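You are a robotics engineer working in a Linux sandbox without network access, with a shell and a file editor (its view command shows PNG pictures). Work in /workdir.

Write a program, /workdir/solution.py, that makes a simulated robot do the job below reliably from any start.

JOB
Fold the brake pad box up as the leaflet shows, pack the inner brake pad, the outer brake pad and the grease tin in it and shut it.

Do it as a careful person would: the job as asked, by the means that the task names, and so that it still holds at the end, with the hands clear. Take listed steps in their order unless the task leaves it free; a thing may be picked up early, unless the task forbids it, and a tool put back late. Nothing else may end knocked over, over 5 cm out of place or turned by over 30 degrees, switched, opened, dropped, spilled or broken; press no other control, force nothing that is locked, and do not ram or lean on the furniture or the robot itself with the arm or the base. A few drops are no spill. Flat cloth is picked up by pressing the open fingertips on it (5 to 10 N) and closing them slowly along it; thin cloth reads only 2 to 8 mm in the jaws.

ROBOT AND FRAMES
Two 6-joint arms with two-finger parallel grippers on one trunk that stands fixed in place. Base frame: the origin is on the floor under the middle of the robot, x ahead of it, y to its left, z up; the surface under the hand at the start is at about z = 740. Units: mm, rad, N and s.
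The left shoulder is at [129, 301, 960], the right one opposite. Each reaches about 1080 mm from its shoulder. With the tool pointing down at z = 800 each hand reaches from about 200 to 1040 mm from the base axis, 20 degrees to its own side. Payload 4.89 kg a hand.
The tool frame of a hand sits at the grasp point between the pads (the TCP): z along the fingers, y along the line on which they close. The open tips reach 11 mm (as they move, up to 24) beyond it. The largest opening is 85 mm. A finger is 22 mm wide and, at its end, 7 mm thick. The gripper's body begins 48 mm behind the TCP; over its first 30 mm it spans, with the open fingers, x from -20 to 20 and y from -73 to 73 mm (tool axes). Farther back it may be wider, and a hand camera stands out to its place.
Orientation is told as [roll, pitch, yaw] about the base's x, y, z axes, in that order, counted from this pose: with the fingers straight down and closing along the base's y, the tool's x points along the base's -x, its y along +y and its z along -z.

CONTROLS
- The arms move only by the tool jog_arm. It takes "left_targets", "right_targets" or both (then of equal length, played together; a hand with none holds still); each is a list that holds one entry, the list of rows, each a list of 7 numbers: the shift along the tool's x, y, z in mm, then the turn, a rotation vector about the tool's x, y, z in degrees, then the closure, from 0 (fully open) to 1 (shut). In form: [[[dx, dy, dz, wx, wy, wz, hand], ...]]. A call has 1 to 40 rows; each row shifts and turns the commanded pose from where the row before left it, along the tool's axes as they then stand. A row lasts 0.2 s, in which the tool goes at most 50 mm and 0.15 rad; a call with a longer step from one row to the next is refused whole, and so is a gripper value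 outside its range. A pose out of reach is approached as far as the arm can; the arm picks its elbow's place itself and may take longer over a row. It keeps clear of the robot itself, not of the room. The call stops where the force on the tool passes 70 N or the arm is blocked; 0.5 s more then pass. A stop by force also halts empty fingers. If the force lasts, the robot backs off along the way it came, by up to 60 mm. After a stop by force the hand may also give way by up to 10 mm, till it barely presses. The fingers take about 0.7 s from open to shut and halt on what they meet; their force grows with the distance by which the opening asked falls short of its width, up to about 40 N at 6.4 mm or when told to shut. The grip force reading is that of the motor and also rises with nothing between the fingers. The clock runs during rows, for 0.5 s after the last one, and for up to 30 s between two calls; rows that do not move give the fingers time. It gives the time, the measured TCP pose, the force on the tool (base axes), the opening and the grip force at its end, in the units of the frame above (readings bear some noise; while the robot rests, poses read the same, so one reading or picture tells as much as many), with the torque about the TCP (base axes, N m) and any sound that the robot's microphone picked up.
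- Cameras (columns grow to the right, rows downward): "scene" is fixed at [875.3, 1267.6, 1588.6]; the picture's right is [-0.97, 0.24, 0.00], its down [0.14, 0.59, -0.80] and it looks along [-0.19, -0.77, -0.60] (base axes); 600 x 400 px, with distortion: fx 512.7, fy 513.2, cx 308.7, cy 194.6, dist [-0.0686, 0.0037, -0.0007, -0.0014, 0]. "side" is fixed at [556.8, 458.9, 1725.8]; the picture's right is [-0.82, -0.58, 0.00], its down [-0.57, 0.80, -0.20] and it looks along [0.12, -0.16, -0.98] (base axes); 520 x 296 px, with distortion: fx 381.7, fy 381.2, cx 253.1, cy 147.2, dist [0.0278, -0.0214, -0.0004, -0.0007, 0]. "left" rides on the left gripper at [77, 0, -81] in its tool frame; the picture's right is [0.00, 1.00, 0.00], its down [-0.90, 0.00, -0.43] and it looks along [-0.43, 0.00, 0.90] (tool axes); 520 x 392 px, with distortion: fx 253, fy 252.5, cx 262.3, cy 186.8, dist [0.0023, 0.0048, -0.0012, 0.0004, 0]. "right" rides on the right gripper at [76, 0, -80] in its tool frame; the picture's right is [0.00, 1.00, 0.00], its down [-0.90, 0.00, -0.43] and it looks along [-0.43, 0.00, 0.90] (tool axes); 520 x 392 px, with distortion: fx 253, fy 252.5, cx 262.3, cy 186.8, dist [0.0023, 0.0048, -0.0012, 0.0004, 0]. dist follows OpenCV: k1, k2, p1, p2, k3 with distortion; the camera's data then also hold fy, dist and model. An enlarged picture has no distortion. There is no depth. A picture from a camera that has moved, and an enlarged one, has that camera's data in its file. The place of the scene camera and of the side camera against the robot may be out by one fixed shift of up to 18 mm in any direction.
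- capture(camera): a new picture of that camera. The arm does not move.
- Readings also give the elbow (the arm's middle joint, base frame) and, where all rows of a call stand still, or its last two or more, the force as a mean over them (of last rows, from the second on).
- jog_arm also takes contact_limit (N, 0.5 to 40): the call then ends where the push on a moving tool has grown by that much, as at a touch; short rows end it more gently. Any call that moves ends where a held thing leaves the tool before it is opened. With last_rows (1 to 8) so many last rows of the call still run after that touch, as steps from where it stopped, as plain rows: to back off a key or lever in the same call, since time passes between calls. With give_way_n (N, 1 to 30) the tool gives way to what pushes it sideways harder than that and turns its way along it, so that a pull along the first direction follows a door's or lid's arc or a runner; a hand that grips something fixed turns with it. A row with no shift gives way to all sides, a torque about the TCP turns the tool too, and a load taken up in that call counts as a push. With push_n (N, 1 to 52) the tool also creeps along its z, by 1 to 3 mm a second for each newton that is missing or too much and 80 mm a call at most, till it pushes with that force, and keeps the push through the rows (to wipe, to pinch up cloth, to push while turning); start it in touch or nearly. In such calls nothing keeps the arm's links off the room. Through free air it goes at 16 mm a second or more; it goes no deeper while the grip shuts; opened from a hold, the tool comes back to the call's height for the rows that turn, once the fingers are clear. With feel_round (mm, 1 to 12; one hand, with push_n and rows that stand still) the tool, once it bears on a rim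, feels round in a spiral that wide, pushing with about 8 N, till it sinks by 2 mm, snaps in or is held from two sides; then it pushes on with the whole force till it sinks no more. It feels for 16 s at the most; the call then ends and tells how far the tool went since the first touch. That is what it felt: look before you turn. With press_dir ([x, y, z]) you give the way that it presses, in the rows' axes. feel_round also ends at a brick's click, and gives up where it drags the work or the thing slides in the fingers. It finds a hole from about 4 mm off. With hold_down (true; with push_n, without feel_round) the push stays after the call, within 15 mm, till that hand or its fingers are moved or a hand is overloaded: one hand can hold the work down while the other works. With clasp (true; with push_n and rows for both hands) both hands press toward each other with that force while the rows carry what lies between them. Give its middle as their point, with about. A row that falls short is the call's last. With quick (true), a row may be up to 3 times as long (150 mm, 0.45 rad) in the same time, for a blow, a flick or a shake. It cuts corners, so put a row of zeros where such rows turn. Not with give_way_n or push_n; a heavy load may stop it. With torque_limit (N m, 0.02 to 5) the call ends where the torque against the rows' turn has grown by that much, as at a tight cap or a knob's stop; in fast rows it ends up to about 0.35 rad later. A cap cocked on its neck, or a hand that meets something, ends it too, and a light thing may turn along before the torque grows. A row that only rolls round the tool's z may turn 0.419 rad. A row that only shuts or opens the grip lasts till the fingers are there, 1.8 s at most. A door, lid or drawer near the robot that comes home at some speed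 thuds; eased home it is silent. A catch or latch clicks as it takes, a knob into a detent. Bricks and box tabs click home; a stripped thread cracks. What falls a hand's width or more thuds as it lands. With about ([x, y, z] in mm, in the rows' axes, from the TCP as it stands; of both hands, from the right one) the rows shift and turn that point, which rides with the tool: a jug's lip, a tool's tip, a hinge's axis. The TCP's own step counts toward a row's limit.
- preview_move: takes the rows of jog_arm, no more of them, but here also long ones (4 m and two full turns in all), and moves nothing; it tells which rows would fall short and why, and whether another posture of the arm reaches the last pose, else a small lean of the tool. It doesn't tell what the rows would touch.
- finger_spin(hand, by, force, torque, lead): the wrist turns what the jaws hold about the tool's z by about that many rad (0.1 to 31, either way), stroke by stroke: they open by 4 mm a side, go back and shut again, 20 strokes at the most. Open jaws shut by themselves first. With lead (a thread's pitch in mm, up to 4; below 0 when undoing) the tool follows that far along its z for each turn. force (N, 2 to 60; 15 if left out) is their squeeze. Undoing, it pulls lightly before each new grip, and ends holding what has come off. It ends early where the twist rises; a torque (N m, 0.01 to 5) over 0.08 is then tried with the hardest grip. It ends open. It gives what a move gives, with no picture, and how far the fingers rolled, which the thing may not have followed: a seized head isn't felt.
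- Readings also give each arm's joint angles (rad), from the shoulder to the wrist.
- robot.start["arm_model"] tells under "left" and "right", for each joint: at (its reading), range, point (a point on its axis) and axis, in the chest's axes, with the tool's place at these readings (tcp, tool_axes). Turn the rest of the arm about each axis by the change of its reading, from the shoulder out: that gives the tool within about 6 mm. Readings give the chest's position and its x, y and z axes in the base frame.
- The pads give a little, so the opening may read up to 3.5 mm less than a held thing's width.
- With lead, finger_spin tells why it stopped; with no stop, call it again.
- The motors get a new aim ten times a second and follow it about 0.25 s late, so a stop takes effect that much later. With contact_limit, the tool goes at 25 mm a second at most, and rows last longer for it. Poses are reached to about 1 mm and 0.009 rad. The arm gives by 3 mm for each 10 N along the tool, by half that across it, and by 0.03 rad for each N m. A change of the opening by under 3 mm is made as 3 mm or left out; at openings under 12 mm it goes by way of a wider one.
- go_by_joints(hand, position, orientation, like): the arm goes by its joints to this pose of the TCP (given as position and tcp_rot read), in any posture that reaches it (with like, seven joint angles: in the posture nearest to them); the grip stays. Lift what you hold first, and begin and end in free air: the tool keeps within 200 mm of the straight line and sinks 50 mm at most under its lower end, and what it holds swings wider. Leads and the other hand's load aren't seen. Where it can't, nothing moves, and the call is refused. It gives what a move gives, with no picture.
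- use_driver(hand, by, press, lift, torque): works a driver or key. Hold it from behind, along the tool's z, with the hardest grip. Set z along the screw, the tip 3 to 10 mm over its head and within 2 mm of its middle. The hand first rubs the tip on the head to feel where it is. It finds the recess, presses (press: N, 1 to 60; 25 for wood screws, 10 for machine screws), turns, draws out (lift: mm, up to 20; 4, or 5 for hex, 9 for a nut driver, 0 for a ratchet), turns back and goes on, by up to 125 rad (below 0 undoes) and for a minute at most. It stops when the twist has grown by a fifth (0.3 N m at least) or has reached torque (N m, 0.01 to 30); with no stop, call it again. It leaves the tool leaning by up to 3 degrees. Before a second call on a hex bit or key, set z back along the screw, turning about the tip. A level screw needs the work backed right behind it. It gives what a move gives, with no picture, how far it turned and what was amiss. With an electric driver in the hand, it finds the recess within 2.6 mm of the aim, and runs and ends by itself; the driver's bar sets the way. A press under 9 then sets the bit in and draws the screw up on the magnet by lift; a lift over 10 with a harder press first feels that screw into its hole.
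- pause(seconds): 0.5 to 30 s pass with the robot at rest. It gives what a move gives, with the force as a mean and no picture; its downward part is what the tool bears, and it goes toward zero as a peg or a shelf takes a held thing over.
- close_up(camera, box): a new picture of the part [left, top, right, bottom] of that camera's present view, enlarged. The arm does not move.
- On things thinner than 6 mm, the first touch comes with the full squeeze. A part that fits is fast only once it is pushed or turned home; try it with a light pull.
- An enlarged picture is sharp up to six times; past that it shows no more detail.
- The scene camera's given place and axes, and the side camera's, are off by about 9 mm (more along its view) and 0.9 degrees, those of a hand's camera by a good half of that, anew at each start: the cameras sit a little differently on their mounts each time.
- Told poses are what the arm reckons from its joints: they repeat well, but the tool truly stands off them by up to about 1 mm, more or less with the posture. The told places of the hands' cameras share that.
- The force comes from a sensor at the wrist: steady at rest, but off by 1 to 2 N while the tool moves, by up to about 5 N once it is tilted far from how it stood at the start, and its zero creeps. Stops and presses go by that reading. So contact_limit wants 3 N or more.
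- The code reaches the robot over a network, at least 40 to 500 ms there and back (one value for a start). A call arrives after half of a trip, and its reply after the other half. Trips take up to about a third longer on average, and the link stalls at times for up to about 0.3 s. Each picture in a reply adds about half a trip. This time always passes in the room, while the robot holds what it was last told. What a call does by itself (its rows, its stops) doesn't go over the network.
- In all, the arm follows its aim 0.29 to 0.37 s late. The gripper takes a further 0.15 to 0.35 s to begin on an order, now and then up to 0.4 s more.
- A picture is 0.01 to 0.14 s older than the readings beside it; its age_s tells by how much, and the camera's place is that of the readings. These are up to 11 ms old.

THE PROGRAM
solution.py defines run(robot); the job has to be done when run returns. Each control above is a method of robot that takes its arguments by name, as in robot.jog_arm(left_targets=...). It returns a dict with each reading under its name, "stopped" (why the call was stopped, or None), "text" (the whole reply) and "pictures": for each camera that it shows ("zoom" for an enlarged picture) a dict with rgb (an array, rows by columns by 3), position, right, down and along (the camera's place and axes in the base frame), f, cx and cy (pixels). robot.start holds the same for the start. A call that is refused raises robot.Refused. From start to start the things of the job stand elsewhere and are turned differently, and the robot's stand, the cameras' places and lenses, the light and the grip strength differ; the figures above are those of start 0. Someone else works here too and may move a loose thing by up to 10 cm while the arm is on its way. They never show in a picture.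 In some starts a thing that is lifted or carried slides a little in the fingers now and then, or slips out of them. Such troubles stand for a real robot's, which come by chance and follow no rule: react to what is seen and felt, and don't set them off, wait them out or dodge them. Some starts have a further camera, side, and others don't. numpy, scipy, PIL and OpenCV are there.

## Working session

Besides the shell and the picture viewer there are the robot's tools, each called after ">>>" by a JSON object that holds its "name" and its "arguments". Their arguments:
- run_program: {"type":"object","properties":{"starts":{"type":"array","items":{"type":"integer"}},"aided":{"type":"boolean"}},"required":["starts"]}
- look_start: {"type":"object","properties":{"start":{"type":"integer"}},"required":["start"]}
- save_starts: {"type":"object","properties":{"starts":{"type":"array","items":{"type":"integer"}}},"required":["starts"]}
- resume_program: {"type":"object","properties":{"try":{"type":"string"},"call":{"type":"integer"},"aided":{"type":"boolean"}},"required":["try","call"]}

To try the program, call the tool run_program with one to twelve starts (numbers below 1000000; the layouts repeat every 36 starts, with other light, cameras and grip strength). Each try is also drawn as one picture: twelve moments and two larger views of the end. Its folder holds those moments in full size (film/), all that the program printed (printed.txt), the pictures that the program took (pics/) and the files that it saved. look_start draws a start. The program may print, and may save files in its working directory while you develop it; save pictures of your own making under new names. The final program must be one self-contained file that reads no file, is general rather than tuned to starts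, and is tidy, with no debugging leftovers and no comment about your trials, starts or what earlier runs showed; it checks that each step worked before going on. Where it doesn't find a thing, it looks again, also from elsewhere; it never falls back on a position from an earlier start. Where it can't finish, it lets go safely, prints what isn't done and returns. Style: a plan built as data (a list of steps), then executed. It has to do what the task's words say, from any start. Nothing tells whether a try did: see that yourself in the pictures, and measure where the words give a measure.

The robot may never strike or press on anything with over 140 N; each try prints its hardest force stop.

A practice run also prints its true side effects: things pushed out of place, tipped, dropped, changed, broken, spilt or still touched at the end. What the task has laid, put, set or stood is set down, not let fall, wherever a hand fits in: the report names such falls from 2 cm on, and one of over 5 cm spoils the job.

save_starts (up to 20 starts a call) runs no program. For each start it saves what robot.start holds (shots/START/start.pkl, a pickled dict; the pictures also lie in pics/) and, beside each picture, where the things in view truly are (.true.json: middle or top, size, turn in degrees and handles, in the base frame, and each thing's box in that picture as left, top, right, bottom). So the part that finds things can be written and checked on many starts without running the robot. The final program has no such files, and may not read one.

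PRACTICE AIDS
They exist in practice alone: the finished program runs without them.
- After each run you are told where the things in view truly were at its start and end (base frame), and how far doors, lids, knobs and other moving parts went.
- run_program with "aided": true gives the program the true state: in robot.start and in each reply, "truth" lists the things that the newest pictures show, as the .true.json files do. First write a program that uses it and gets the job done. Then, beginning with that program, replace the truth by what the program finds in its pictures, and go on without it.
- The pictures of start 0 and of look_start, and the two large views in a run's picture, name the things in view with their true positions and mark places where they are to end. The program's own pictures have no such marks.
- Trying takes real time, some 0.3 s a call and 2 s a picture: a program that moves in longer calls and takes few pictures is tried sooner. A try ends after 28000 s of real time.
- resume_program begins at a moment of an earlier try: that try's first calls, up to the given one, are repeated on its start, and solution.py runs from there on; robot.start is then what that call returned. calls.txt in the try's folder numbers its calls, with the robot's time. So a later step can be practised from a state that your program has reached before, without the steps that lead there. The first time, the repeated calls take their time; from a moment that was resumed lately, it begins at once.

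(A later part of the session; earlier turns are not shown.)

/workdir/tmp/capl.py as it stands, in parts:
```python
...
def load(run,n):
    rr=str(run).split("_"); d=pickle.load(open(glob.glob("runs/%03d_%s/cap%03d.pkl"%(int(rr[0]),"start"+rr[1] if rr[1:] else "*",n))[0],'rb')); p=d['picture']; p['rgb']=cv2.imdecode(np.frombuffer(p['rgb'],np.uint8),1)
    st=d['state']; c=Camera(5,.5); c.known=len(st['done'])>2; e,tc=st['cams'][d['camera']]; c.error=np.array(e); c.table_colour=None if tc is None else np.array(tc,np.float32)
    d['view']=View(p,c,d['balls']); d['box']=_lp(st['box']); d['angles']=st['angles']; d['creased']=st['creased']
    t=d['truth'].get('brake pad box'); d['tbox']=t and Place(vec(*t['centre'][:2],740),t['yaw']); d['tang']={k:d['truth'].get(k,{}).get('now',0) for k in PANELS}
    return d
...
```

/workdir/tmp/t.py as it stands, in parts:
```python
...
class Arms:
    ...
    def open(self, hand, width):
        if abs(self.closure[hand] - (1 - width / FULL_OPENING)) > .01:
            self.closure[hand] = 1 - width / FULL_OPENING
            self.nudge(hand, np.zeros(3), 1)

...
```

```bash
cd /workdir; ls runs/102_start60/cap48*; grep -n "see share\|=====\|TROUBLE\|slide\|thing " runs/102_start140/log.txt | sed -n 1,200p | awk 'NR>=45' | cut -c1-150 | head -40; dmesg 2>/dev/null | tail -5
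```

```text
runs/102_start60/cap480.pkl
runs/102_start60/cap487.pkl
327:[379 944] ===== 12 raise the back wall
333:[387 965] see share 0.99 moved 1.0 box [643.  198.3] 108.0 err [-0.  -1.1] -0.0 | fw=89/89 wt=90/90 iw=90/89 lid=19/18 flap=53/51? ls=91/91 lfe=87
343:[401 1015] see share 1.00 moved 2.0 box [645.  198.2] 108.0 err [-1.3 -1.7] -0.0 | fw=89/89? wt=90/90 iw=90/89? bw=28/32 lid=20/21 flap=53/51 ls=9
344:[401 1015] ===== 13 make sure of room for shutting
345:[401 1015] ===== 14 pack the inner brake pad
347:[403 1019]   sight_thing [980.8 360.7 740. ] 152.0 score 0.87 from [982.8 360.7 740. ] 150.0
349:[404 1019] thing inner brake pad [980.8 360.7 740. ] 152.0 err [-0.2 -1.3] -1.0
350:[404 1019] slide ['left'] 9 [980.8 360.7] 152 -> [965.8 360.7] 152
359:[413 1038]   sight_thing [966.8 361.7 740. ] 152.0 score 0.84 from [968.8 360.7 740. ] 150.0
361:[414 1038] thing inner brake pad [966.8 361.7 740. ] 152.0 err [-0.2 -0.3] -1.0
369:[423 1059] see share 0.93 moved 4.4 box [641.  198.6] 107.8 err [0.2 2. ] -0.2 | fw=89/89 wt=90/90 iw=90/89 bw=28/32? lid=20/21? flap=53/51 ls=91/
375:[431 1076]   sight_thing [652.1 149.  743. ] -164.2 score 0.80 from [653.1 151.  743. ] -162.2
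376:[431 1076] ===== 15 pack the outer brake pad
378:[434 1082]   sight_thing [609.8 -81.3 740. ] 110.0 score 0.85 from [609.8 -81.3 740. ] 110.0
380:[435 1082] thing outer brake pad [609.8 -81.3 740. ] 110.0 err [-1.2 -0.3] 0.0
384:[440 1096] TROUBLE stopped in row 6 (left hand): the force on the tool changed by as much ['pack', 'pick_up', 'approach', 'go', 'play']
389:[443 1101] see share 0.98 moved 184.7 box [631.2 114.3] 158.7 err [-0.1 -0.4] -0.3 | fw=89/89 wt=90/90 iw=90/89 bw=28/18 lid=20/-6? flap=53/51? ls
391:[459 1139] TROUBLE the outer brake pad isn't found ['carry_out', 'do', '<lambda>', 'pack', 'look_at_thing']
392:[461 1142] see share 0.97 moved 1.3 box [630.4 114.2] 158.5 err [0.6 0.1] -0.5 | fw=89/89 wt=90/90 iw=90/89 bw=28/18 lid=20/-6 flap=53/51? ls=91/9
394:[476 1171] TROUBLE the outer brake pad isn't found ['carry_out', 'do', '<lambda>', 'pack', 'look_at_thing']
395:[478 1175] see share 0.97 moved 0.6 box [630.8 113.8] 158.4 err [0.1 0.2] -0.6 | fw=89/89 wt=90/90 iw=90/89 bw=28/18 lid=20/-6 flap=53/51? ls=91/9
397:[493 1204] TROUBLE the outer brake pad isn't found ['carry_out', 'do', '<lambda>', 'pack', 'look_at_thing']
398:[495 1207] see share 0.97 moved 0.6 box [630.3 113.8] 158.4 err [0.6 0.5] -0.6 | fw=89/89 wt=90/90 iw=90/89 bw=28/18 lid=20/-6 flap=53/51? ls=91/9
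400:[510 1239] TROUBLE the outer brake pad isn't found ['carry_out', 'do', '<lambda>', 'pack', 'look_at_thing']
401:[512 1242] see share 0.97 moved 0.5 box [630.3 114.2] 158.5 err [0.8 0.1] -0.5 | fw=89/89 wt=90/90 iw=90/89 bw=28/18 lid=20/-6 flap=53/51? ls=91/9
403:[527 1272] TROUBLE the outer brake pad isn't found ['carry_out', 'do', '<lambda>', 'pack', 'look_at_thing']
404:[529 1275] see share 0.97 moved 3.5 box [631.  110.9] 158.5 err [-1.1  2.9] -0.5 | fw=89/89 wt=90/90 iw=90/89 bw=28/18 lid=20/-6 flap=53/51? ls=91
406:[542 1295] TROUBLE the outer brake pad isn't found ['carry_out', 'do', '<lambda>', 'pack', 'look_at_thing']
407:[544 1298] see share 0.97 moved 3.3 box [630.1 113.9] 158.5 err [0.8 0.4] -0.5 | fw=89/89 wt=90/90 iw=90/89 bw=28/18 lid=20/-6 flap=53/51 ls=91/91
409:[559 1327] TROUBLE the outer brake pad isn't found ['carry_out', 'do', '<lambda>', 'pack', 'look_at_thing']
```

View /workdir/runs/102_start140/film.png

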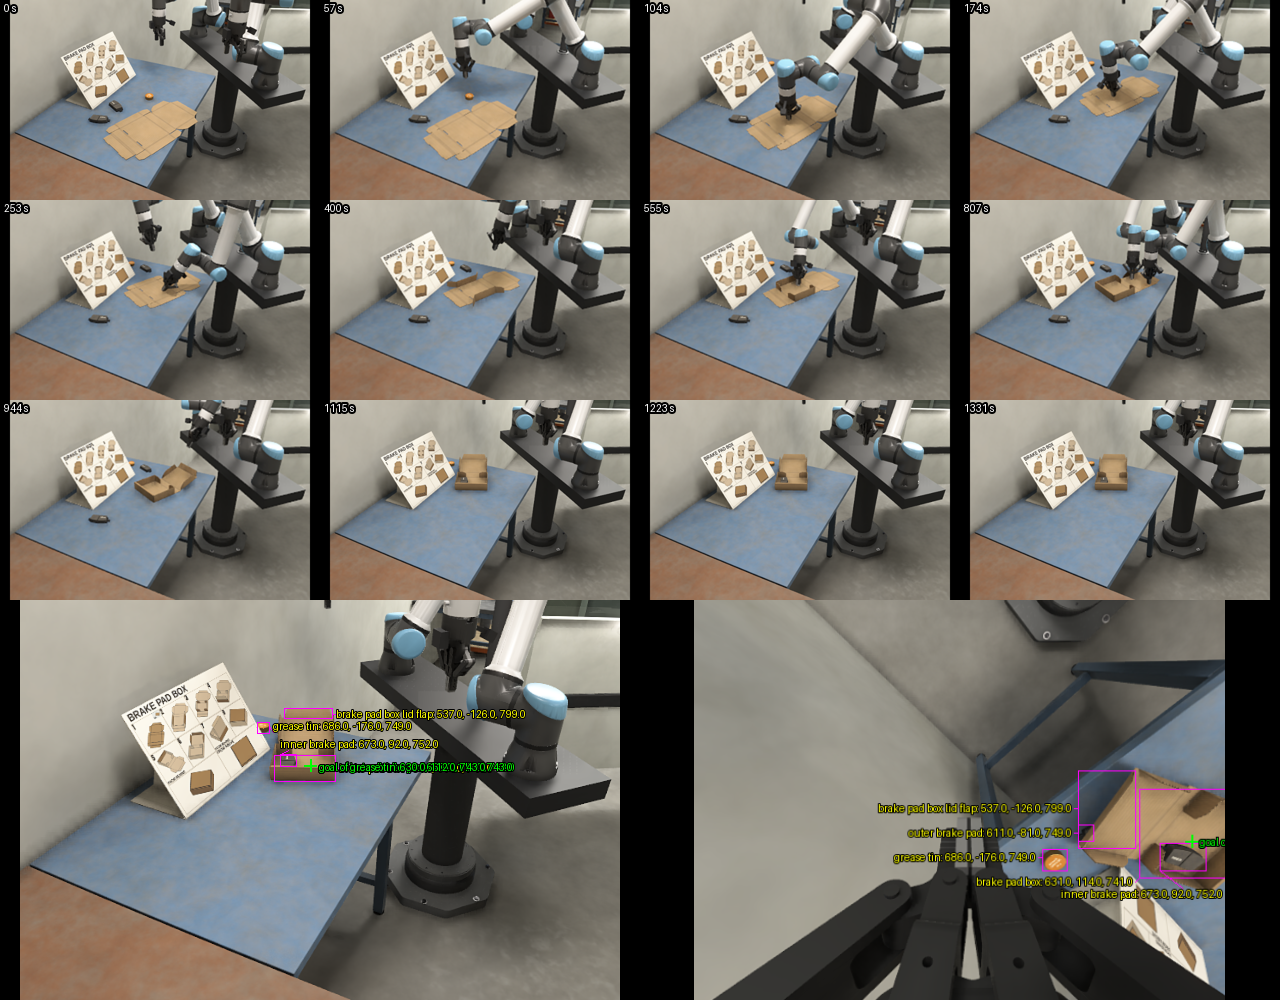

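```bash
cd /workdir; sed -n 369,388p runs/102_start140/log.txt | cut -c1-210; sed -n 428,443p runs/102_start140/calls.txt; python - <<'E'
import pickle,glob
for f in sorted(glob.glob('runs/102_start140/cap4[2-4]*.pkl'))[:6]:
    d=pickle.load(open(f,'rb')); t=d['truth']
    print(f[-10:],d['camera'],'brake pad box' in d['fresh'],t['brake pad box']['centre'],t['brake pad box']['yaw'],[ (k,t[k]['centre']) for k in ('flap','lid') if k in d['fresh']], {h:(p[0].round(),p[1][:,0].round(2)) for h,p in d['poses'].items()})
E
ls runs/102_start140/film
```

```text
[423 1059] see share 0.93 moved 4.4 box [641.  198.6] 107.8 err [0.2 2. ] -0.2 | fw=89/89 wt=90/90 iw=90/89 bw=28/32? lid=20/21? flap=53/51 ls=91/91 lfe=87/90 lbe=87/87 lw=95/93 rs=94/90 rfe=87/90 rbe=87/87? rw
[424 1062]      left 10 tip [-47.    3.6  58.4] aim [-49.   3.  58.] push [-0.3  0.2  2.6] other [ 0.4  0.3 -0.9] w 45
[425 1063]      left 3 tip [-49.    2.6  57.6] aim [-49.   3.  58.] push [-0.4 -0.1  3.2] other [ 0.4  0.3 -0.8] w 45
[428 1072]      left 1 tip [-48.7   2.6   2.4] aim [-48.7   2.6   2.2] push [ 0.3  0.9 -3.5] other [ 0.4 -0.  -1. ] w 52
[429 1074]      left 6 tip [-48.4   3.2  72.5] aim [-48.7   2.6  72.2] push [-0.3 -0.2 -1.8] other [ 0.2  0.3 -0.8] w 52
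[430 1076]      left 7 tip [  -0.  -163.7   75.5] aim [   0.  -164.    75.3] push [-0.1 -0.3 -3. ] other [ 0.5  0.2 -1.2] w 52
[431 1076]   sight_thing [652.1 149.  743. ] -164.2 score 0.80 from [653.1 151.  743. ] -162.2
[431 1076] ===== 15 pack the outer brake pad
[433 1082]      right 6 tip [-323.7  133.5   98.6] aim [-323.3  133.2   98.1] push [1.  1.1 1.7] other [ 0.1  0.5 -2.6] w 0
[434 1082]   sight_thing [609.8 -81.3 740. ] 110.0 score 0.85 from [609.8 -81.3 740. ] 110.0
[435 1082]   label ('outer brake pad', np.float32(0.65985835))
[435 1082] thing outer brake pad [609.8 -81.3 740. ] 110.0 err [-1.2 -0.3] 0.0
[437 1091]      left 15 tip [-256.   116.7   42.9] aim [-257.1  115.2   44. ] push [-0.9  0.2 -3.4] other [1.5 1.4 3.3] w 0
[438 1093]      left 1 tip [-256.1  116.9   43.4] aim [-257.1  115.2   44. ] push [-0.2  0.3 -3.4] other [1.4 1.3 3.8] w 62
[439 1094]      left 3 tip [-257.3  114.8   44.3] aim [-257.1  115.2   44. ] push [ 0.1  0.3 -3.2] other [1.4 1.3 3.6] w 62
[440 1096] TROUBLE stopped in row 6 (left hand): the force on the tool changed by as much ['pack', 'pick_up', 'approach', 'go', 'play']
[440 1096]    why ["stopped in row 6 (left hand): the force on the tool changed by as much as was asked; the commanded pose now lies on the row's line, as far along as the tool got"] gap [277.]
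[440 1096]     left at [609.6 -81.9 757.9] local [-257.5  115.5   17.9] z [-0.0, -0.0, -1.0] roll [38.] slack [353.] push [ 0.7 -0.6 -0.8]
[440 1096]     right at [ 379.8 -369.  1079.8] local [-460.9  421.9  339.8] z [0.01, -0.0, -1.0] roll [-15.] slack [23.] push [-1.5  0.7  3.6]
[441 1098]      left 7 tip [-257.7  114.7   84.7] aim [-257.5  115.5   85. ] push [-0.7 -0.1  0.3] other [1.  1.1 3.5] w 62
428 1071.9 s jog_arm
429 1073.9 s jog_arm
430 1076.0 s jog_arm
431 1076.1 s capture
432 1079.7 s jog_arm
433 1081.9 s jog_arm
434 1081.9 s capture
435 1082.1 s close_up
436 1087.1 s jog_arm
437 1090.9 s jog_arm
438 1092.7 s jog_arm
439 1094.0 s jog_arm
440 1096.2 s jog_arm
441 1098.4 s jog_arm
442 1100.9 s jog_arm
443 1100.9 s capture
cap423.pkl right True [643.0, 199.0, 741.0] 108.0 [('flap', [463.0, 140.0, 891.0])] {'left': (array([797., 249., 770.]), array([-0.95, -0.3 ,  0.  ])), 'right': (array([590.,  11., 973.]), array([0.  , 0.71, 0.7 ]))}
cap431.pkl right True [643.0, 198.0, 741.0] 108.0 [('flap', [463.0, 140.0, 891.0]), ('lid', [498.0, 151.0, 819.0])] {'left': (array([797., 249., 816.]), array([-0.95, -0.31,  0.  ])), 'right': (array([590.,  11., 973.]), array([0.  , 0.71, 0.7 ]))}
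cap434.pkl right True [643.0, 198.0, 741.0] 108.0 [('flap', [463.0, 140.0, 891.0]), ('lid', [498.0, 151.0, 819.0])] {'left': (array([ 379.,  450., 1079.]), array([-1., -0., -0.])), 'right': (array([ 613., -150.,  839.]), array([0.  , 0.97, 0.26]))}
cap443.pkl left True [631.0, 114.0, 741.0] 159.0 [] {'left': (array([ 627.,  129., 1039.]), array([0.01, 0.98, 0.18])), 'right': (array([ 380., -369., 1080.]), array([-1., -0., -0.]))}
cap446.pkl right True [631.0, 114.0, 741.0] 159.0 [('flap', [537.0, -126.0, 799.0]), ('lid', [564.0, -56.0, 769.0])] {'left': (array([ 382.,  451., 1082.]), array([-1.,  0.,  0.])), 'right': (array([610., -18., 838.]), array([ 0.  , -0.97,  0.26]))}
cap448.pkl right True [631.0, 114.0, 741.0] 159.0 [('flap', [537.0, -126.0, 799.0]), ('lid', [564.0, -56.0, 769.0])] {'left': (array([ 382.,  451., 1082.]), array([-1.  ,  0.01,  0.  ])), 'right': (array([610.,  -9., 998.]), array([ 0.  , -0.97,  0.26]))}
00_0s.png
01_57s.png
02_104s.png
03_174s.png
04_253s.png
05_400s.png
06_555s.png
07_807s.png
08_944s.png
09_1115s.png
10_1223s.png
11_1331s.png
```

```bash
cd /workdir; cat src/e_plan.py
```

```text
# ---------------------------------------------------------------- the room

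def thing_balls(name, place):
    """Centres of balls of radius 25 that cover a pad or the tin."""
    return place.to_base(np.array([(x, 0, 5) for x in ((-32, 0, 32) if SOLIDS[name] is PAD else (0,))]))


def nearest(points, others):
    """Least distance from each set of points to the others."""
    return cKDTree(others).query(points)[0].min(-1)


class Room:
    """What is known of the workplace, and how far an arm keeps from everything in it."""

    def __init__(self):
        self.table = self.leaflet = self.box = None
        self.angles, self.things = dict(FLAT), {}

    def from_leaflet(self, points):
        if self.leaflet is None:
            return points[..., 2] - TABLE_Z - LEAFLET_HEIGHT
        x, y, z = np.moveaxis(self.leaflet.to_local(points), -1, 0)
        face = unit(vec(-LEAFLET_HEIGHT, LEAFLET_RIDGE))
        before = np.maximum.reduce([face[0] * y + face[1] * z, y - LEAFLET_DEPTH, z - LEAFLET_HEIGHT])
        return np.hypot(np.maximum(before, 0), np.maximum(abs(x) - LEAFLET_HALF, 0))

    def from_wall(self, points):
        """The table's edge behind the leaflet counts as a wall."""
        if self.leaflet is None:
            return np.full(points.shape[:-1], np.inf)
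        back = self.leaflet.axes[:, 1] @ self.table.axes[:, :2]
        i = np.argmax(abs(back))
        return TABLE_HALF[i] - np.sign(back[i]) * self.table.to_local(points)[..., i]

    def from_table_edge(self, points):
        return (TABLE_HALF - abs(self.table.to_local(points)[..., :2])).min(-1)

    def loose(self, but=()):
        return np.concatenate([np.zeros((1, 3))] + [thing_balls(*thing) for thing in self.things.items()
                                                    if thing[0] not in but])

    def card(self, above=-1):
        """Points on the box's card, but for those that lie lower than above."""
        if self.box is None:
            return np.zeros((1, 3))
        points = card_points(self.angles)
        return np.concatenate([np.zeros((1, 3)), self.box.to_base(points[points[:, 2] > above])])

    def margin(self, hand, tips, Rs, but=()):
        """For each pose how many mm the arm has to spare, and the balls that cover it."""
        arm = Posture(hand, tips, Rs)
        around = np.minimum(self.from_leaflet(arm.balls), self.from_wall(arm.balls)) - RADII - 10
        stand = np.maximum(arm.balls[..., 0] - 150, arm.balls[..., 2] - 820) - RADII
        things = self.loose(but)
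        low = gaps(arm.balls[:, :12], RADII[:12], things, np.full(len(things), 25.))
        return np.minimum.reduce([arm.slack, around.min(1), stand.min(1), 2 * low + 16]), arm.balls


def between(balls, others):
    """Gap from each of several arms to all of the other arm's poses."""
    return gaps(balls, RADII, others.reshape(-1, 3), np.tile(RADII, len(others)))


def alone(hand, balls):
    """The margin that an arm has from the other one at its rest."""
    return between(balls, RESTING[OTHER[hand]]) - 15


def from_card(balls, card):
    return gaps(balls[:, :len(GRIPPER)], GRIPPER[:, 3], card, np.zeros(len(card)))


# ---------------------------------------------------------------- routes and viewpoints

REST = {'left': (vec(380, 450, 1080), tool(-X)), 'right': (vec(380, -370, 1080), tool(-X))}
RESTING = {hand: Posture(hand, *stack([REST[hand]])).balls for hand in HANDS}
ROW_SHIFT, ROW_TURN = 45, 7.5


def unwound(hand, pose):
    """A hand's axes as a lean and a heading that runs on through the wrist's range."""
    arm, R = Posture(hand, *stack([pose])), pose[1]
    axis = np.cross(-Z, R[:, 2])
    lean = axis / max(np.linalg.norm(axis), 1e-9) * np.degrees(np.arctan2(np.linalg.norm(axis), -R[2, 2]))
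    about = arm.pan[0] + 180 - arm.roll[0]
    return np.append(lean, about + wrap(bearing(spin(-lean) @ R[:, 0]) - about))


def routes(hand, start, goal, winding):
    """Ways between two poses, as lists of poses: up, across at some height, and down."""
    def over(pose, height):
        tip = pose[0] + max(height - pose[0][2], 0) * Z
        arm = Posture(hand, *stack([(tip, pose[1])]))
        inward = unit((arm.shoulder[0] - tip) * (1, 1, 0))
        return tip + inward * np.clip((25 - arm.slack[0]) / 2, 0, (tip[2] - pose[0][2]) / 2)
    first, last, chance = unwound(hand, start), unwound(hand, goal), np.random.default_rng(0)
    for height in (0, 70, 130, 210, 290, 360):
        up, down = over(start, TABLE_Z + height), over(goal, TABLE_Z + height)
        middle = (up + down) / 2
        aside = np.cross(unit(down - up + 1e-3), Z)
        bends = [(k * (REST[hand][0] - middle) * (1, 1, 0), .5) for k in (0, .3, .6, 1)]
        bends += [(k * aside, .5) for k in (130, -130, 260, -260)]
        bends += [(chance.normal(size=3) * (130, 130, min(height / 3, 40)), chance.random(4)) for _ in range(40 * winding)]
        for bend, share in bends:
            stops = [(start[0], first), (up, first), (middle + bend, first + (last - first) * share),
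                     (down, last), (goal[0], last)]
            poses = []
            for (p, a), (q, b) in zip(stops, stops[1:]):
                n = int(np.ceil(max(np.linalg.norm(q - p) / ROW_SHIFT, np.linalg.norm(b - a) / ROW_TURN) - 1e-6))
                poses += [(p + (q - p) * k, spin((a + (b - a) * k)[:3]) @ tool(heading((a + (b - a) * k)[3])))
                          for k in np.arange(1, n + 1) / max(n, 1)]
            if min(tip[2] for tip, _ in poses or [goal]) >= min(start[0][2], goal[0][2]) - 1:
                yield poses or [goal]


def fall_risk(poses):
    """A thing may slip from the jaws, so it is carried low."""
    return sum(max(tip[2] - TABLE_Z - 40, 0) for tip, _ in poses) / 3


def plan_route(room, hand, start, goal, other, carried=None, winding=False):
    """(effort, poses) for the easiest way that keeps clear of everything; poses is None if there is none.

    other are the other arm's balls. A carried thing is given a wide berth, of which a part can be spared in need.
    """
    card, leeway = room.card(6), (0, 16, 0, 10, 0) if carried else 0

    def margins(poses, between_them=(1 / 3, 2 / 3)):
        tips, Rs = stack(poses)
        spare, balls = room.margin(hand, tips, Rs, [carried])
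        before = np.concatenate([balls[:1], balls[:-1]])
        free = 2 * np.min([from_card(balls + k * (before - balls), card) for k in (0, *between_them)], 0)
        if not carried:
            return np.array([spare, free, between(balls, other[None]) - 10])
        load = np.array([thing_balls(carried, Place(tip + 12 * Z, bearing(R[:, 0]))) for tip, R in poses])
        return np.array([spare, free - 36, between(balls, other[None]) - 10,
                         2 * nearest(load, card) - 70, room.from_table_edge(tips) - 25])

    def tightness(poses):
        """An end may lie closer to something than is wanted; the way has to get clear from there."""
        tips, spare = stack(poses)[0], margins(poses)
        away = np.linalg.norm(tips - tips[[0, -1], None], axis=-1)
        lack = (np.minimum((ends[..., None] + away / 10).min(1), 2) - 2 - spare).max(1).clip(0)
        return np.inf if (lack > leeway).any() else (np.maximum(20 - spare.min(0), 0) ** 2).sum() / 40 + 60 * lack.sum()
    ends, best = margins([start, goal], ()), (np.inf, None)
    if ends[2, 1] < -8:
        return best
    ways = [(len(poses) + (fall_risk(poses) if carried else 0), poses)
            for poses in routes(hand, start, goal, winding or bool(carried))]
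    for effort, poses in sorted(ways, key=lambda way: way[0]):
        if effort < best[0]:
            best = min(best, (effort + tightness([start] + poses), poses), key=lambda way: way[0])
    return best


def side_step(room, hand, start, other):
    """A short straight way that takes a hand as far as can be from the other arm."""
    shifts = np.array([70 * unit(vec(*way)) for way in itertools.product((-1, 0, 1), repeat=3) if any(way)])
    tips = (start[0] + np.linspace(0, 1, 5)[:, None, None] * shifts).reshape(-1, 3)
    spare, balls = room.margin(hand, tips, np.tile(start[1], (len(tips), 1, 1)))
    spare = np.minimum(spare, 2 * from_card(balls, room.card())).reshape(5, -1)
    gap = between(balls, other[None]).reshape(5, -1)
    clear = (spare.min(0) >= np.minimum(spare[0], 5) - 1) & (gap.min(0) >= gap[0] - 1)
    if not clear.any():
        return None
    return [(tip, start[1]) for tip in tips.reshape(5, -1, 3)[1:, np.argmax(np.where(clear, gap[-1], -np.inf))]]


LEANS = [(X, 0)] + [(heading(to), lean) for lean in (15, 30, 45) for to in range(0, 360, 45)]
LOOK_AXES = np.array([tool(heading(yaw), *lean) for lean in LEANS for yaw in range(0, 360, 30)])
CAMERA_AT = vec(77, 0, -105)
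CAMERA_AXES = np.array([(0, -.9, -.43), (1, 0, 0), (0, -.43, .9)])
SIGHT = unit(vec(-.19, 0, .98))


def viewpoints(room, hand, points, others, distance, cost):
    """(score, pose) for the poses from which a hand's camera best sees the points.

    cost(eyes, Rs) adds to their price; others are the other arm's balls, now and to come.
    """
    Rs = np.tile(LOOK_AXES, (3, 1, 1))
    far = np.repeat(distance * vec(1, 1.2, 1.5), len(LOOK_AXES))
    eyes = (points.min(0) + points.max(0)) / 2 - far[:, None] * (Rs @ SIGHT)
    tips = eyes - Rs @ CAMERA_AT
    spare, balls = room.margin(hand, tips, Rs)
    spare = np.minimum.reduce([spare, between(balls, others) - 25, from_card(balls, room.card()) - 25])
    keep = spare > 12
    if not keep.any():
        return []
    Rs, far, eyes, tips, spare = Rs[keep], far[keep], eyes[keep], tips[keep], spare[keep]
    rays = points - eyes[:, None]
    x, y, z = np.moveaxis(rays @ Rs @ CAMERA_AXES, -1, 0)
    inside = (abs(x) < .95 * z) & (y > -.68 * z) & (y < .13 * z)
    to_balls = others[0] - eyes[:, None]
    along = np.clip(rays @ to_balls.transpose(0, 2, 1) / (rays ** 2).sum(-1, keepdims=True), 0, 1)
    apart = (to_balls ** 2).sum(-1)[:, None] - along ** 2 * (rays ** 2).sum(-1, keepdims=True)
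    seen = inside & (apart > (RADII + 5) ** 2).all(-1)
    score = 100 * seen.mean(1) + np.minimum(spare, 30) / 2 - 40 * far / distance - cost(eyes, Rs)
    return [(score[i], (tips[i], Rs[i])) for i in np.argsort(-score)[:60:3]]


def angle_to(Rs, R):
    return np.degrees(np.arccos(np.clip(((Rs * R).sum((-1, -2)) - 1) / 2, -1, 1)))


def slant(rays, direction):
    return np.degrees(np.arccos(np.clip(rays @ unit(direction) / np.linalg.norm(rays, axis=-1), -1, 1)))


# ---------------------------------------------------------------- choosing hands and places

def moves_of(actions):
    parts = [sum(action.stages, action.moves) + action.rest if isinstance(action, Lift)
             else getattr(action, 'moves', [action]) for action in actions]
    return [move for part in parts for move in part if isinstance(move, Move)]


def key_poses(moves, spacing=35):
    """A thinned list of poses that stands for the moves, with the way in and out from above."""
    kept = [(moves[0].tip + 50 * Z, moves[0].R), (moves[-1].tip + 50 * Z, moves[-1].R)]
    extremes = [pick(moves, key=lambda move: move.tip[i]) for i in range(2) for pick in (min, max)]
    for apart, some in ((5, extremes), (spacing, moves)):
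        for move in some:
            if min(np.linalg.norm(move.tip - tip) for tip, _ in kept) > apart:
                kept.append(move[:2])
    return stack(kept)


PRESS_AXES = [(tool(heading(to + twist), heading(to), lean), lean / 6 + (twist > 0))
              for lean in (12, 21, 30) for to in range(0, 360, 45) for twist in (0, 45, 90, 180, 270, 315)]
ENOUGH = 25


def cramped(hand, tip):
    """A small price for working close to the shoulder, where the arm is at its stiffest."""
    return max(400 - np.linalg.norm((tip - SHOULDER[hand])[:2]), 0) / 12


class Chooser:
    """The ways to make one fold from these angles: which hand works, and how the other holds."""

    def __init__(self, fold_, angles):
        self.ways = []
        card = np.concatenate([card_points({**angles, **stage}) for stage in [{}] + fold_.stages])
        card = np.concatenate([-100 * Z[None], card[card[:, 2] > 8]])
        tips, Rs = stack([resting_on(vec(x, y, CARD), R) for x, y in fold_.spots for R, _ in PRESS_AXES])
        cost = np.tile([cost for _, cost in PRESS_AXES], len(fold_.spots))
        balls, radii = gripper_balls(tips, Rs), GRIPPER[:, 3]
        free = from_card(balls, card)
        for R in fold_.facings:
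            actions = fold_.actions(R, angles)
            poses = key_poses(moves_of(actions))
            worker = gripper_balls(*poses).reshape(-1, 3)
            room = np.minimum(3 * free, gaps(balls, radii, worker, np.tile(radii, len(poses[0]))) + 8)
            keep = np.flatnonzero(room > 5)
            keep = keep[np.argsort(cost[keep] - np.minimum(room[keep], ENOUGH), kind='stable')]
            self.ways.append((actions, poses, tips[keep], Rs[keep], cost[keep], room[keep]))

    def best(self, room, place, but=(), tried=()):
        """(margin, working hand, its actions, the holding hand's pose in the box frame)

        Of ways with about the same margin, one that hasn't been tried is taken.
        """
        best, top = (-np.inf, None, None, None), -np.inf
        for (actions, poses, tips, Rs, cost, free), hand in itertools.product(self.ways, HANDS):
            spare, worker = room.margin(hand, *place.pose(poses), but)
            limit = min(spare.min(), ENOUGH)
            cost = (cost + 8 * min(tried.count((hand, tuple(actions[0].R[:, 0]))), 2)
                    + cramped(hand, place.to_base(actions[0].tip)))
            if limit - 2 <= top:
                continue
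            held, holder = room.margin(OTHER[hand], *place.pose((tips, Rs)), but)
            bound = np.minimum(np.minimum(held, free), limit)
            order = np.argsort(cost - bound, kind='stable')
            for i in range(0, len(order), 24):
                some = order[i:i + 24]
                if bound[some[0]] - cost[some[0]] <= top:
                    break
                margin = np.minimum(bound[some], between(holder[some], worker))
                k = np.argmax(margin - cost[some])
                if margin[k] - cost[some[k]] > top:
                    top, best = margin[k] - cost[some[k]], (margin[k], hand, actions, (tips[some[k]], Rs[some[k]]))
        return best


class Shutter:
    """The two ways to share out the shutting between the hands."""
    swing = key_poses([LID_WAIT] + LID_SWING + LID_TUCK)
    tuck = key_poses([FLAP_WAIT] + BACKSTOP + FLAP_TUCK)
    ways = [(None, swing), (None, tuck)]

    def best(self, room, place, but=(), tried=()):
        """(margin, the hand that swings the lid)"""
        margins = []
        for hand in HANDS:
            a, swinger = room.margin(hand, *place.pose(self.swing), but)
            b, tucker = room.margin(OTHER[hand], *place.pose(self.tuck), but)
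            margins.append((min(a.min(), b.min(), between(swinger, tucker).min() + 5, ENOUGH), hand))
        return max(margins)


def footing(choosers):
    """The points of the box frame at which fingers work low over the table."""
    tips = np.concatenate([way[1][0] for chooser in choosers for way in chooser.ways])
    return tips[tips[:, 2] < 30]


def way_of_box(start, goal):
    """Places that the box passes: it slides, then it turns."""
    shift, turn = goal.origin - start.origin, wrap(goal.yaw - start.yaw)
    slid = [start.moved(*(k * shift)[:2]) for k in np.linspace(0, 1, int(np.linalg.norm(shift) / 25) + 2)]
    return slid, [slid[-1].moved(0, 0, k * turn) for k in np.linspace(0, 1, int(abs(turn) / 5) + 2)]


def on_table(room, place, choosers):
    """How far the box, and the fingers that bear on the table, keep from its edges."""
    tips = np.concatenate([footing(choosers), raised(PANELS['floor'].outline, 0)])
    return room.from_table_edge(place.to_base(tips[tips[:, 2] < 13])).min() + 10


def work_place(room, choosers, effort, turns):
    """The nearest place for the box at which all these steps are in easy reach.

    The box stays where it is unless another place gives more margin than the effort of a move.
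    """
    card, order = card_points(room.angles)[::3], list(choosers)
    options = sorted((np.hypot(dx, dy) / 70 + (turn != 0) * (3 + abs(turn) / 20) + effort * any((dx, dy, turn)),
                      dx, dy, turn)
                     for dx, dy in itertools.product(range(-560, 561, 20), repeat=2) for turn in turns)
    best, top = room.box, -np.inf
    for cost, *change in options:
        if ENOUGH - cost <= top:
            break
        place = room.box.moved(*change)
        if max(np.linalg.norm((place.origin - shoulder)[:2]) for shoulder in SHOULDER.values()) > 960:
            continue
        margin = min(on_table(room, place, choosers) - 5, room.from_leaflet(place.to_base(card)).min() - 15, ENOUGH)
        if margin - cost <= max(top, -10) or min(room.from_leaflet(passed.to_base(card)).min()
                                                 for passed in way_of_box(room.box, place)[1]) < 15:
            continue
        for chooser in list(order):
            margin = min(margin, chooser.best(room, place, SOLIDS)[0])
            if margin - cost <= top:
                order.insert(0, order.pop(order.index(chooser)))
                break
        else:
            best, top = place, margin - cost
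    return best


SLIDE_AXES = [(tool(heading(to + twist), heading(to), lean), lean / 5 + (twist > 0))
              for lean in (8, 20, 30, 40) for to in range(0, 360, 30) for twist in (0, 90, 180, 270)]


def presses(room, hand, spots, places, but, card):
    """Ways for a hand to press on one of the spots all along the places, the best first.

    Each is (margin less cost, spot, tool axes, the arm's balls).
    """
    ways = [(spot, R, cost) for spot in spots for R, cost in SLIDE_AXES]
    margin, arms = ENOUGH, []
    for i, lift in ((0, 50), (0, 28), (0, 0), (len(places) // 2, 0), (-1, 0)):
        place = places[i]
        tips, Rs = stack([resting_on(place.to_base(spot) + lift * Z, R) for spot, R, _ in ways])
        spare, balls = room.margin(hand, tips, Rs, but)
        margin = np.minimum.reduce([spare.clip(None, margin), 3 * from_card(balls, card(place)), alone(hand, balls),
                                    room.from_table_edge(tips) - 10])
        arms.append(balls)
    arms = np.stack(arms, 1)
    return sorted([(margin[i] - cost, spot, R, arms[i]) for i, (spot, R, cost) in enumerate(ways) if margin[i] > 3],
                  key=lambda way: -way[0])


def box_presses(room, places, turning, packed):
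    """{hand: (spot, tool axes)} for sliding the box with one hand, or for turning the flat blank with two."""
    standing = card_points(room.angles)
    standing = np.concatenate([-100 * Z[None], standing[standing[:, 2] > 8]])
    spots = [(0, 47), (0, -43)] if packed else [(0, 0), (0, 47), (0, -43)]
    if turning:
        spots = [(s * x, e * y) for s in (-1, 1) for e in (-1, 1) for x, y in ((60, 45), (112, 92))] + [(0, 200)]
    ways = {hand: presses(room, hand, raised(spots, CARD), places, SOLIDS, lambda place: place.to_base(standing))
            for hand in HANDS}
    if turning:
        found = [(min(a[0], b[0]) + np.linalg.norm(a[1] - b[1]) / 20, {'left': a[1:3], 'right': b[1:3]})
                 for a, b in itertools.product(ways['left'][::6][:40], ways['right'][::6][:40])
                 if np.linalg.norm(a[1] - b[1]) > 140 and between(a[3], b[3]).min() > 15]
    else:
        found = [(way[0], {hand: way[1:3]}) for hand in HANDS for way in ways[hand][:1]]
    if not found:
        raise Trouble('the box is out of reach for sliding')
    return max(found, key=lambda way: way[0])[1]


def free_ground(room, name, balls):
    """How far a thing, given by its balls at each of some places, lies from all else on the table."""
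    return np.minimum.reduce([nearest(balls, room.card()) - 25, nearest(balls, room.loose([name])) - 50,
                              room.from_leaflet(balls).min(1) - 32, room.from_table_edge(balls).min(1) - 40])


SHIFTS = raised(sorted(itertools.product(range(-450, 451, 15), repeat=2), key=lambda shift: np.hypot(*shift)), 0)


def thing_slide(room, name):
    """(contacts, places) for the shortest slide that brings a thing to where a hand can grasp it."""
    thing, standing = room.things[name], room.card(8)
    balls = thing_balls(name, thing)
    shifts = SHIFTS[free_ground(room, name, balls + SHIFTS[:, None]) > 6]
    least = min(free_ground(room, name, balls[None])[0] - 3, 4)
    for slack, wanted, apart in ((0, 18, 75), (0, 18, 0), (12, 8, 0)):
        passable = (shift for shift in shifts[nearest(balls + shifts[:, None], standing) > apart]
                    if free_ground(room, name, balls + np.linspace(0, 1, 16)[:, None, None] * shift).min() > least - slack)
        good = (shift for shift in passable if best_grasp(room, name, thing.moved(*shift[:2])) > wanted)
        for shift in itertools.islice(good, 30):
            places = way_of_box(thing, thing.moved(*shift[:2]))[0]
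            found = [(way[0], {hand: way[1:3]}) for hand in HANDS
                     for way in presses(room, hand, [THING_HEIGHT * Z], places, [name], lambda _: standing)[:1]]
            if found:
                return max(found, key=lambda way: way[0])[1], places
    raise Trouble(f'there is no way to slide the {name}')


# Where each thing goes in the box, and the direction across which the jaws then hold it.
BERTHS = {INNER: (vec(-49, 3, CARD), X), OUTER: (vec(49, 3, CARD), X), GREASE: (vec(0, 3, CARD), Y)}
GRASP_OPENING, CARRY_HEIGHT, CROSS_HEIGHT = 62, 30, 58
OPEN_FINGERS = np.array([(0, s * y, -z) for s in (-1, 1) for y, z in ((36, 12), (38, 32), (46, 56))], float)
DOORSTEPS = raised([(-160, -20), (160, -20), (0, -160), (-160, -110), (160, -110)], 0)


def grasp_margins(room, name, hand, tips, Rs):
    """How many mm a hand has to spare in these poses round a thing, with its fingers open."""
    spare, balls = room.margin(hand, tips, Rs, [name])
    above, balls_above = room.margin(hand, tips + 45 * Z, Rs, [name])
    fingers = tips[:, None] + OPEN_FINGERS @ Rs.transpose(0, 2, 1)
    return np.minimum.reduce([spare, above, alone(hand, balls_above), 3 * from_card(balls, room.card(8)),
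                              3 * (nearest(fingers, room.loose([name])) - 30), 3 * (nearest(fingers, room.card()) - 9)])


def grasps(room, name, thing, hand):
    """(margins, tips, tool axes) for the ways in which a hand can take a thing across its width."""
    tips, Rs = stack([(thing.origin - Z, tool(heading(thing.yaw + turn)))
                      for turn in range(0, 360, 180 if SOLIDS[name] is PAD else 30)])
    return np.minimum(grasp_margins(room, name, hand, tips, Rs), ENOUGH), tips, Rs


def best_grasp(room, name, thing):
    return max(grasps(room, name, thing, hand)[0].max() for hand in HANDS)


def parkings(room, name, hand, grasp, keep_off):
    """(worth, pose) for setting down a thing held in this grasp, near by but off these points; the best first."""
    ways = []
    for turn in (0, -45, 45, -90, 90):
        place = Place(grasp[0] * (1, 1, 0) + TABLE_Z * Z, bearing(grasp[1][:, 0]) + turn)
        balls = thing_balls(name, place) + SHIFTS[:, None]
        free = np.minimum(free_ground(room, name, balls), nearest(balls, keep_off) - 10)
        shifts, free = SHIFTS[free > 15][::2], free[free > 15][::2]
        if len(shifts):
            tips, Rs = place.origin - Z + shifts, np.tile(tool(heading(place.yaw)), (len(shifts), 1, 1))
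            margin = np.minimum(grasp_margins(room, name, hand, tips, Rs), free).clip(None, 1.6 * ENOUGH)
            worth, sector = margin - np.linalg.norm(shifts, axis=1) / 25 - abs(turn) / 30, bearing(shifts.T) // 60
            chosen = [np.argmax(np.where(sector == k, worth, -np.inf)) for k in np.unique(sector)]
            ways += [(worth[i], (tips[i], Rs[i])) for i in chosen if margin[i] > 0]
    return sorted(ways, key=lambda way: -way[0])


def lifted(pose):
    return pose[0] + CARRY_HEIGHT * Z, pose[1]


def best_carry(room, name, ways):
    """The best of ways (worth, hand, grasp, where to, and more) to carry a thing, once their routes count too."""
    best = (-np.inf, None)
    for worth, hand, grasp, goal, *more in sorted(ways, key=lambda way: -way[0])[:16]:
        if worth > best[0]:
            effort = plan_route(room, hand, lifted(grasp), lifted(goal), RESTING[OTHER[hand]][0], name)[0]
            best = max(best, (worth - effort / 8, (hand, grasp, goal, *more)), key=lambda way: way[0])
    if best[1] is None:
        raise Trouble(f'no hand can carry the {name} to where it should go')
    return best[1]


def clearing(room, name, keep_off):
    """(hand, grasp, where to set it down) for taking a thing off these points."""
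    return best_carry(room, name, [
        (worth + 2 * margin, hand, (tip, R), pose) for hand in HANDS
        for margin, tip, R in sorted(zip(*grasps(room, name, room.things[name], hand)), key=lambda way: -way[0])[:2]
        if margin > 0 for worth, pose in parkings(room, name, hand, (tip, R), keep_off)[:6]])


def packing(room, name):
    """(hand, grasp, the pose beside the box that a thing is carried to, its pose in the box's frame)"""
    (berth, across), ways = BERTHS[name], []
    options = {hand: grasps(room, name, room.things[name], hand) for hand in HANDS}
    for (hand, (spare, tips, Rs)), side, step in itertools.product(options.items(), (-1, 1), DOORSTEPS):
        R = tool(side * np.cross(across, Z))
        poses = [room.box.pose((tip, R)) for tip in (step + CARRY_HEIGHT * Z, berth + CROSS_HEIGHT * Z, berth)]
        there, balls = room.margin(hand, *stack(poses), SOLIDS)
        margin = np.minimum(spare, min(there.min(), alone(hand, balls).min(), room.from_table_edge(poses[0][0]) - 5))
        worth = margin - angle_to(Rs, poses[0][1]) / 40 - np.linalg.norm(poses[0][0] - tips, axis=1) / 50
        ways += [(worth[i], hand, (tips[i], Rs[i]), room.box.pose((step, R)), (berth, R))
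                 for i in np.argsort(-worth)[:3] if margin[i] > 0]
    return best_carry(room, name, ways)
```

```bash
cd /workdir; cat src/a_base.py | sed -n 60,152p; cat src/f_arms.py; ls tmp/*.py | tr '\n' ' '
```

```text
    return (deg + 180) % 360 - 180


def spin(turn):
    """The rotation by a vector whose length is in degrees."""
    return cv2.Rodrigues(np.radians(turn))[0]


def turn_of(R):
    return np.degrees(Rotation.from_matrix(R).as_rotvec())


def tool(camera_side, lean_to=None, lean=0):
    """Axes of a tool that points down, with its x to camera_side and its wrist leant over."""
    R = np.column_stack([camera_side, np.cross(camera_side, Z), -Z])
    return spin(np.cross(Z, lean_to) * lean) @ R if lean else R


def stack(poses):
    return np.array([p[0] for p in poses]), np.array([p[1] for p in poses])


def resting_on(point, R):
    """The pose in which the lowest corner of the shut fingers touches the point."""
    return point + R[:, :2] @ (vec(FINGER, 7) * np.clip(R[2, :2] * 10, -1, 1)), R


def finger_shortfall(opening):
    """How far the fingertips stay behind the tip point at this opening."""
    return 57 - np.sqrt(57.5 ** 2 - (37 - (FULL_OPENING - opening) / 2) ** 2)


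# ---------------------------------------------------------------- the arms' shape

# Balls that cover the gripper: tool x, tool y, height over the tip, radius.
GRIPPER = np.array([
    (0, 0, 13, 13), (0, 0, 32, 15), (0, 17, 56, 18), (0, -17, 56, 18), (0, 44, 90, 20),
    (0, -44, 90, 20), (0, 0, 88, 22), (0, 28, 116, 22), (0, -28, 116, 22), (-38, 0, 127, 22),
    (82, 0, 127, 26), (52, 0, 152, 14), (0, 0, 150, 41), (0, 0, 188, 41), (0, 0, 226, 41)], float)
LINK_RADII = vec(42, 42, 42, 42, 46, 42, 42, 42, 42, 42, 44, 48, 63, 60, 66, 52, 52, 52, 52, 62)
RADII = np.concatenate([GRIPPER[:, 3], LINK_RADII])
JOINT_STIFFNESS = vec(2000, 2000, 2000, 500, 500, 500)


def gripper_balls(tips, Rs):
    return tips[:, None] + np.einsum('nij,kj->nki', Rs, GRIPPER[:, :3] * (1, 1, -1))


class Posture:
    """Where an arm's joints and links lie for a row of hand poses."""

    def __init__(self, hand, tips, Rs):
        s = SIGN[hand]
        self.z = z = Rs[:, :, 2]
        self.wrist = wrist = tips - 266 * z
        self.shoulder = shoulder = SHOULDER[hand] + 0 * tips
        out = wrist - shoulder
        radius = np.maximum(np.hypot(out[:, 0], out[:, 1]), 135)
        pan = np.arctan2(out[:, 1], out[:, 0]) + s * np.arcsin(134 / radius)
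        ahead = np.stack([np.cos(pan), np.sin(pan), 0 * pan], 1)
        self.across = across = s * np.cross(ahead, Z)
        bend = -s * np.cross(z, across)
        self.bend = bend = bend / np.linalg.norm(bend, axis=1, keepdims=True)
        self.knuckle = knuckle = wrist - 100 * bend
        far, high = ((knuckle - shoulder) * ahead).sum(1), knuckle[:, 2] - 960
        span = np.hypot(far, high)
        fold = np.arccos(np.clip((span ** 2 - 425 ** 2 - 392 ** 2) / (2 * 425 * 392), -1, 1))
        rise = np.arctan2(far, high) - np.arctan2(392 * np.sin(fold), 425 + 392 * np.cos(fold))
        self.elbow = elbow = shoulder + 425 * (np.sin(rise)[:, None] * ahead + np.cos(rise)[:, None] * Z)
        self.pan = np.degrees(pan)
        self.roll = roll = np.degrees(np.arctan2((Rs[:, :, 1] * bend).sum(1), -(Rs[:, :, 0] * bend).sum(1)))
        self.slack = np.minimum.reduce([2 * (812 - span), far - 170, 5 * (172 - abs(roll))])
        fore, upper = knuckle - 130 * across, elbow + 138 * across
        links = [wrist + 8 * z, wrist - 22 * z, wrist + 20 * bend, wrist - 50 * bend, knuckle + 20 * across,
                 knuckle - 50 * across, fore - 20 * across]
        links += [fore + (elbow - fore) * k for k in (.15, .32, .49, .66, .83)]
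        links += [elbow, elbow + 80 * across, upper + 10 * across]
        links += [upper + (shoulder - elbow) * k for k in (.2, .4, .6, .8, 1)]
        self.balls = np.concatenate([gripper_balls(tips, Rs), np.stack(links, 1)], 1)

    def compliance(self):
        """How far the tip gives for each newton, in the first of the poses."""
        z, tip = self.z[0], self.wrist[0] + 266 * self.z[0]
        axes = ((Z, self.shoulder), (self.across[0], self.shoulder), (self.across[0], self.elbow),
                (self.across[0], self.knuckle), (self.bend[0], self.wrist), (z, self.wrist))
        J = np.array([np.cross(axis, tip - point[0]) for axis, point in axes]).T
        return .85 * (J / JOINT_STIFFNESS @ J.T / 1000 + .17 * np.eye(3) + .13 * np.outer(z, z))


def gaps(a, ra, b, rb):
    """Smallest gap between each set of balls in a and the balls b."""
    d2 = (a * a).sum(-1)[..., None] + (b * b).sum(-1) - 2 * a @ b.T
    return (np.sqrt(np.maximum(d2, 0)) - ra[:, None] - rb).min((-1, -2))


# ---------------------------------------------------------------- moving the arms

def steps_to(start, moves):
    """Poses, one for each row, that lead through (tip, R, step) on straight lines."""
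    poses, (p, R) = [], start
    for q, Q, step in moves:
        turn = turn_of(Q @ R.T)
        n = int(np.ceil(max(np.linalg.norm(q - p) / step, np.linalg.norm(turn) / ROW_TURN, 1) - 1e-6))
        poses += [(p + (q - p) * k, spin(turn * k) @ R) for k in np.arange(1, n + 1) / n]
        p, R = q, Q
    return poses


class Arms:
    """The two arms: what they were last told, what they read, and the rows that move them."""

    def __init__(self, robot):
        self.robot, self.reading = robot, robot.start
        self.aim = {hand: self.pose(hand) for hand in HANDS}
        self.closure = {hand: np.clip(1 - self.opening(hand) / FULL_OPENING, 0, 1) for hand in HANDS}
        self.zero = {hand: np.zeros(3) for hand in HANDS}
        self.clicks = 0

    def note(self, reading):
        self.reading = reading
        self.clicks += reading['text'].count('click')

    def pose(self, hand):
        R = Rotation.from_euler('xyz', self.reading[hand + '_tcp_rot']).as_matrix() @ TOOL_DOWN
        return self.reading[hand + '_position'] + TIP * R[:, 2], R

    def opening(self, hand):
        return self.reading[hand + '_grip_width']

    def push(self, hand):
        """The force that the hand puts on what it touches."""
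        return self.zero[hand] - self.reading[hand + '_contact_force']

    def posture(self, hand):
        return Posture(hand, *stack([self.pose(hand)]))

    def rows(self, hand, poses):
        rows, (tip, R) = [], self.aim[hand]
        for to, Q in poses:
            shift = (to - TIP * Q[:, 2] - tip + TIP * R[:, 2]) @ R
            rows.append([float(k) for k in (*shift, *turn_of(R.T @ Q), self.closure[hand])])
            tip, R = to, Q
        return rows

    def play(self, paths, limit=None):
        """Run the hands through their poses together; a touch harder than limit is trouble."""
        count = max(len(path) for path in paths.values())
        for i in range(0, count, 40):
            parts = {hand: (path + path[-1:] * count)[i:min(i + 40, count)] for hand, path in paths.items()}
            targets = {hand + '_targets': [self.rows(hand, part)] for hand, part in parts.items()}
            self.note(self.robot.jog_arm(**targets, **({'contact_limit': limit} if limit else {})))
            self.aim.update({hand: part[-1] for hand, part in parts.items()})
            astray = any(np.linalg.norm(self.pose(hand)[0] - self.aim[hand][0])
                         > 12 + .7 * np.linalg.norm(self.push(hand)) for hand in parts)
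            if self.reading['stopped'] or astray:
                self.aim = {hand: self.pose(hand) for hand in HANDS}
                raise Trouble(self.reading['stopped'] or 'an arm fell short of its aim')

    def go(self, hand, *moves, limit=None):
        self.play({hand: steps_to(self.aim[hand], moves)}, limit)

    def probe(self, hand, tip, R, limit):
        """Go slowly to a pose, or to the first touch on the way."""
        try:
            self.go(hand, (tip, R, 2.5), limit=limit)
        except Trouble:
            self.wait(.5)

    def nudge(self, hand, shift, step, limit=None):
        self.go(hand, (self.aim[hand][0] + shift, self.aim[hand][1], step), limit=limit)

    def open(self, hand, width):
        if abs(self.closure[hand] - (1 - width / FULL_OPENING)) > .01:
            self.closure[hand] = 1 - width / FULL_OPENING
            self.nudge(hand, np.zeros(3), 1)

    def wait(self, seconds):
        self.note(self.robot.pause(seconds=seconds))

    def true_up(self, hand):
        """In free air: take out what the moves so far left over, and zero the force."""
        wanted, self.aim[hand] = self.aim[hand], self.pose(hand)
        self.play({hand: steps_to(self.aim[hand], [(*wanted, 10)]) + [wanted] * 2})
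        self.zero[hand] = np.array(self.reading[hand + '_contact_force'], float)

    def settle(self, hand, push, along=None, rounds=3):
        """Creep till the hand pushes so, in all directions or along one; gives the shift of its aim."""
        start = self.aim[hand][0]
        for _ in range(rounds):
            give, missing = self.posture(hand).compliance(), push - self.push(hand)
            if along is not None:
                give, missing = along @ give @ along * np.eye(3), missing @ along * along
            if np.linalg.norm(missing) < 1 + np.linalg.norm(push) / 25:
                break
            self.nudge(hand, give @ missing, 4)
        return self.aim[hand][0] - start
tmp/capl.py tmp/col.py tmp/dbg3.py tmp/dry.py tmp/dry_d.py tmp/e.py tmp/e1.py tmp/e2.py tmp/e3.py tmp/e4.py tmp/e5.py tmp/e6.py tmp/front_exp.py tmp/fx.py tmp/fx2.py tmp/geo.py tmp/lay.py tmp/lift_exp.py tmp/liftstat.py tmp/liftstat2.py tmp/ov.py tmp/p1.py tmp/p2.py tmp/p3.py tmp/q.py tmp/rect.py tmp/seetest.py tmp/shovestat.py tmp/sil.py tmp/sub.py tmp/surv.py tmp/t.py tmp/t1.py tmp/t2.py tmp/top.py tmp/v1.py tmp/v2.py tmp/v3.py tmp/v4.py tmp/v5.py 
```

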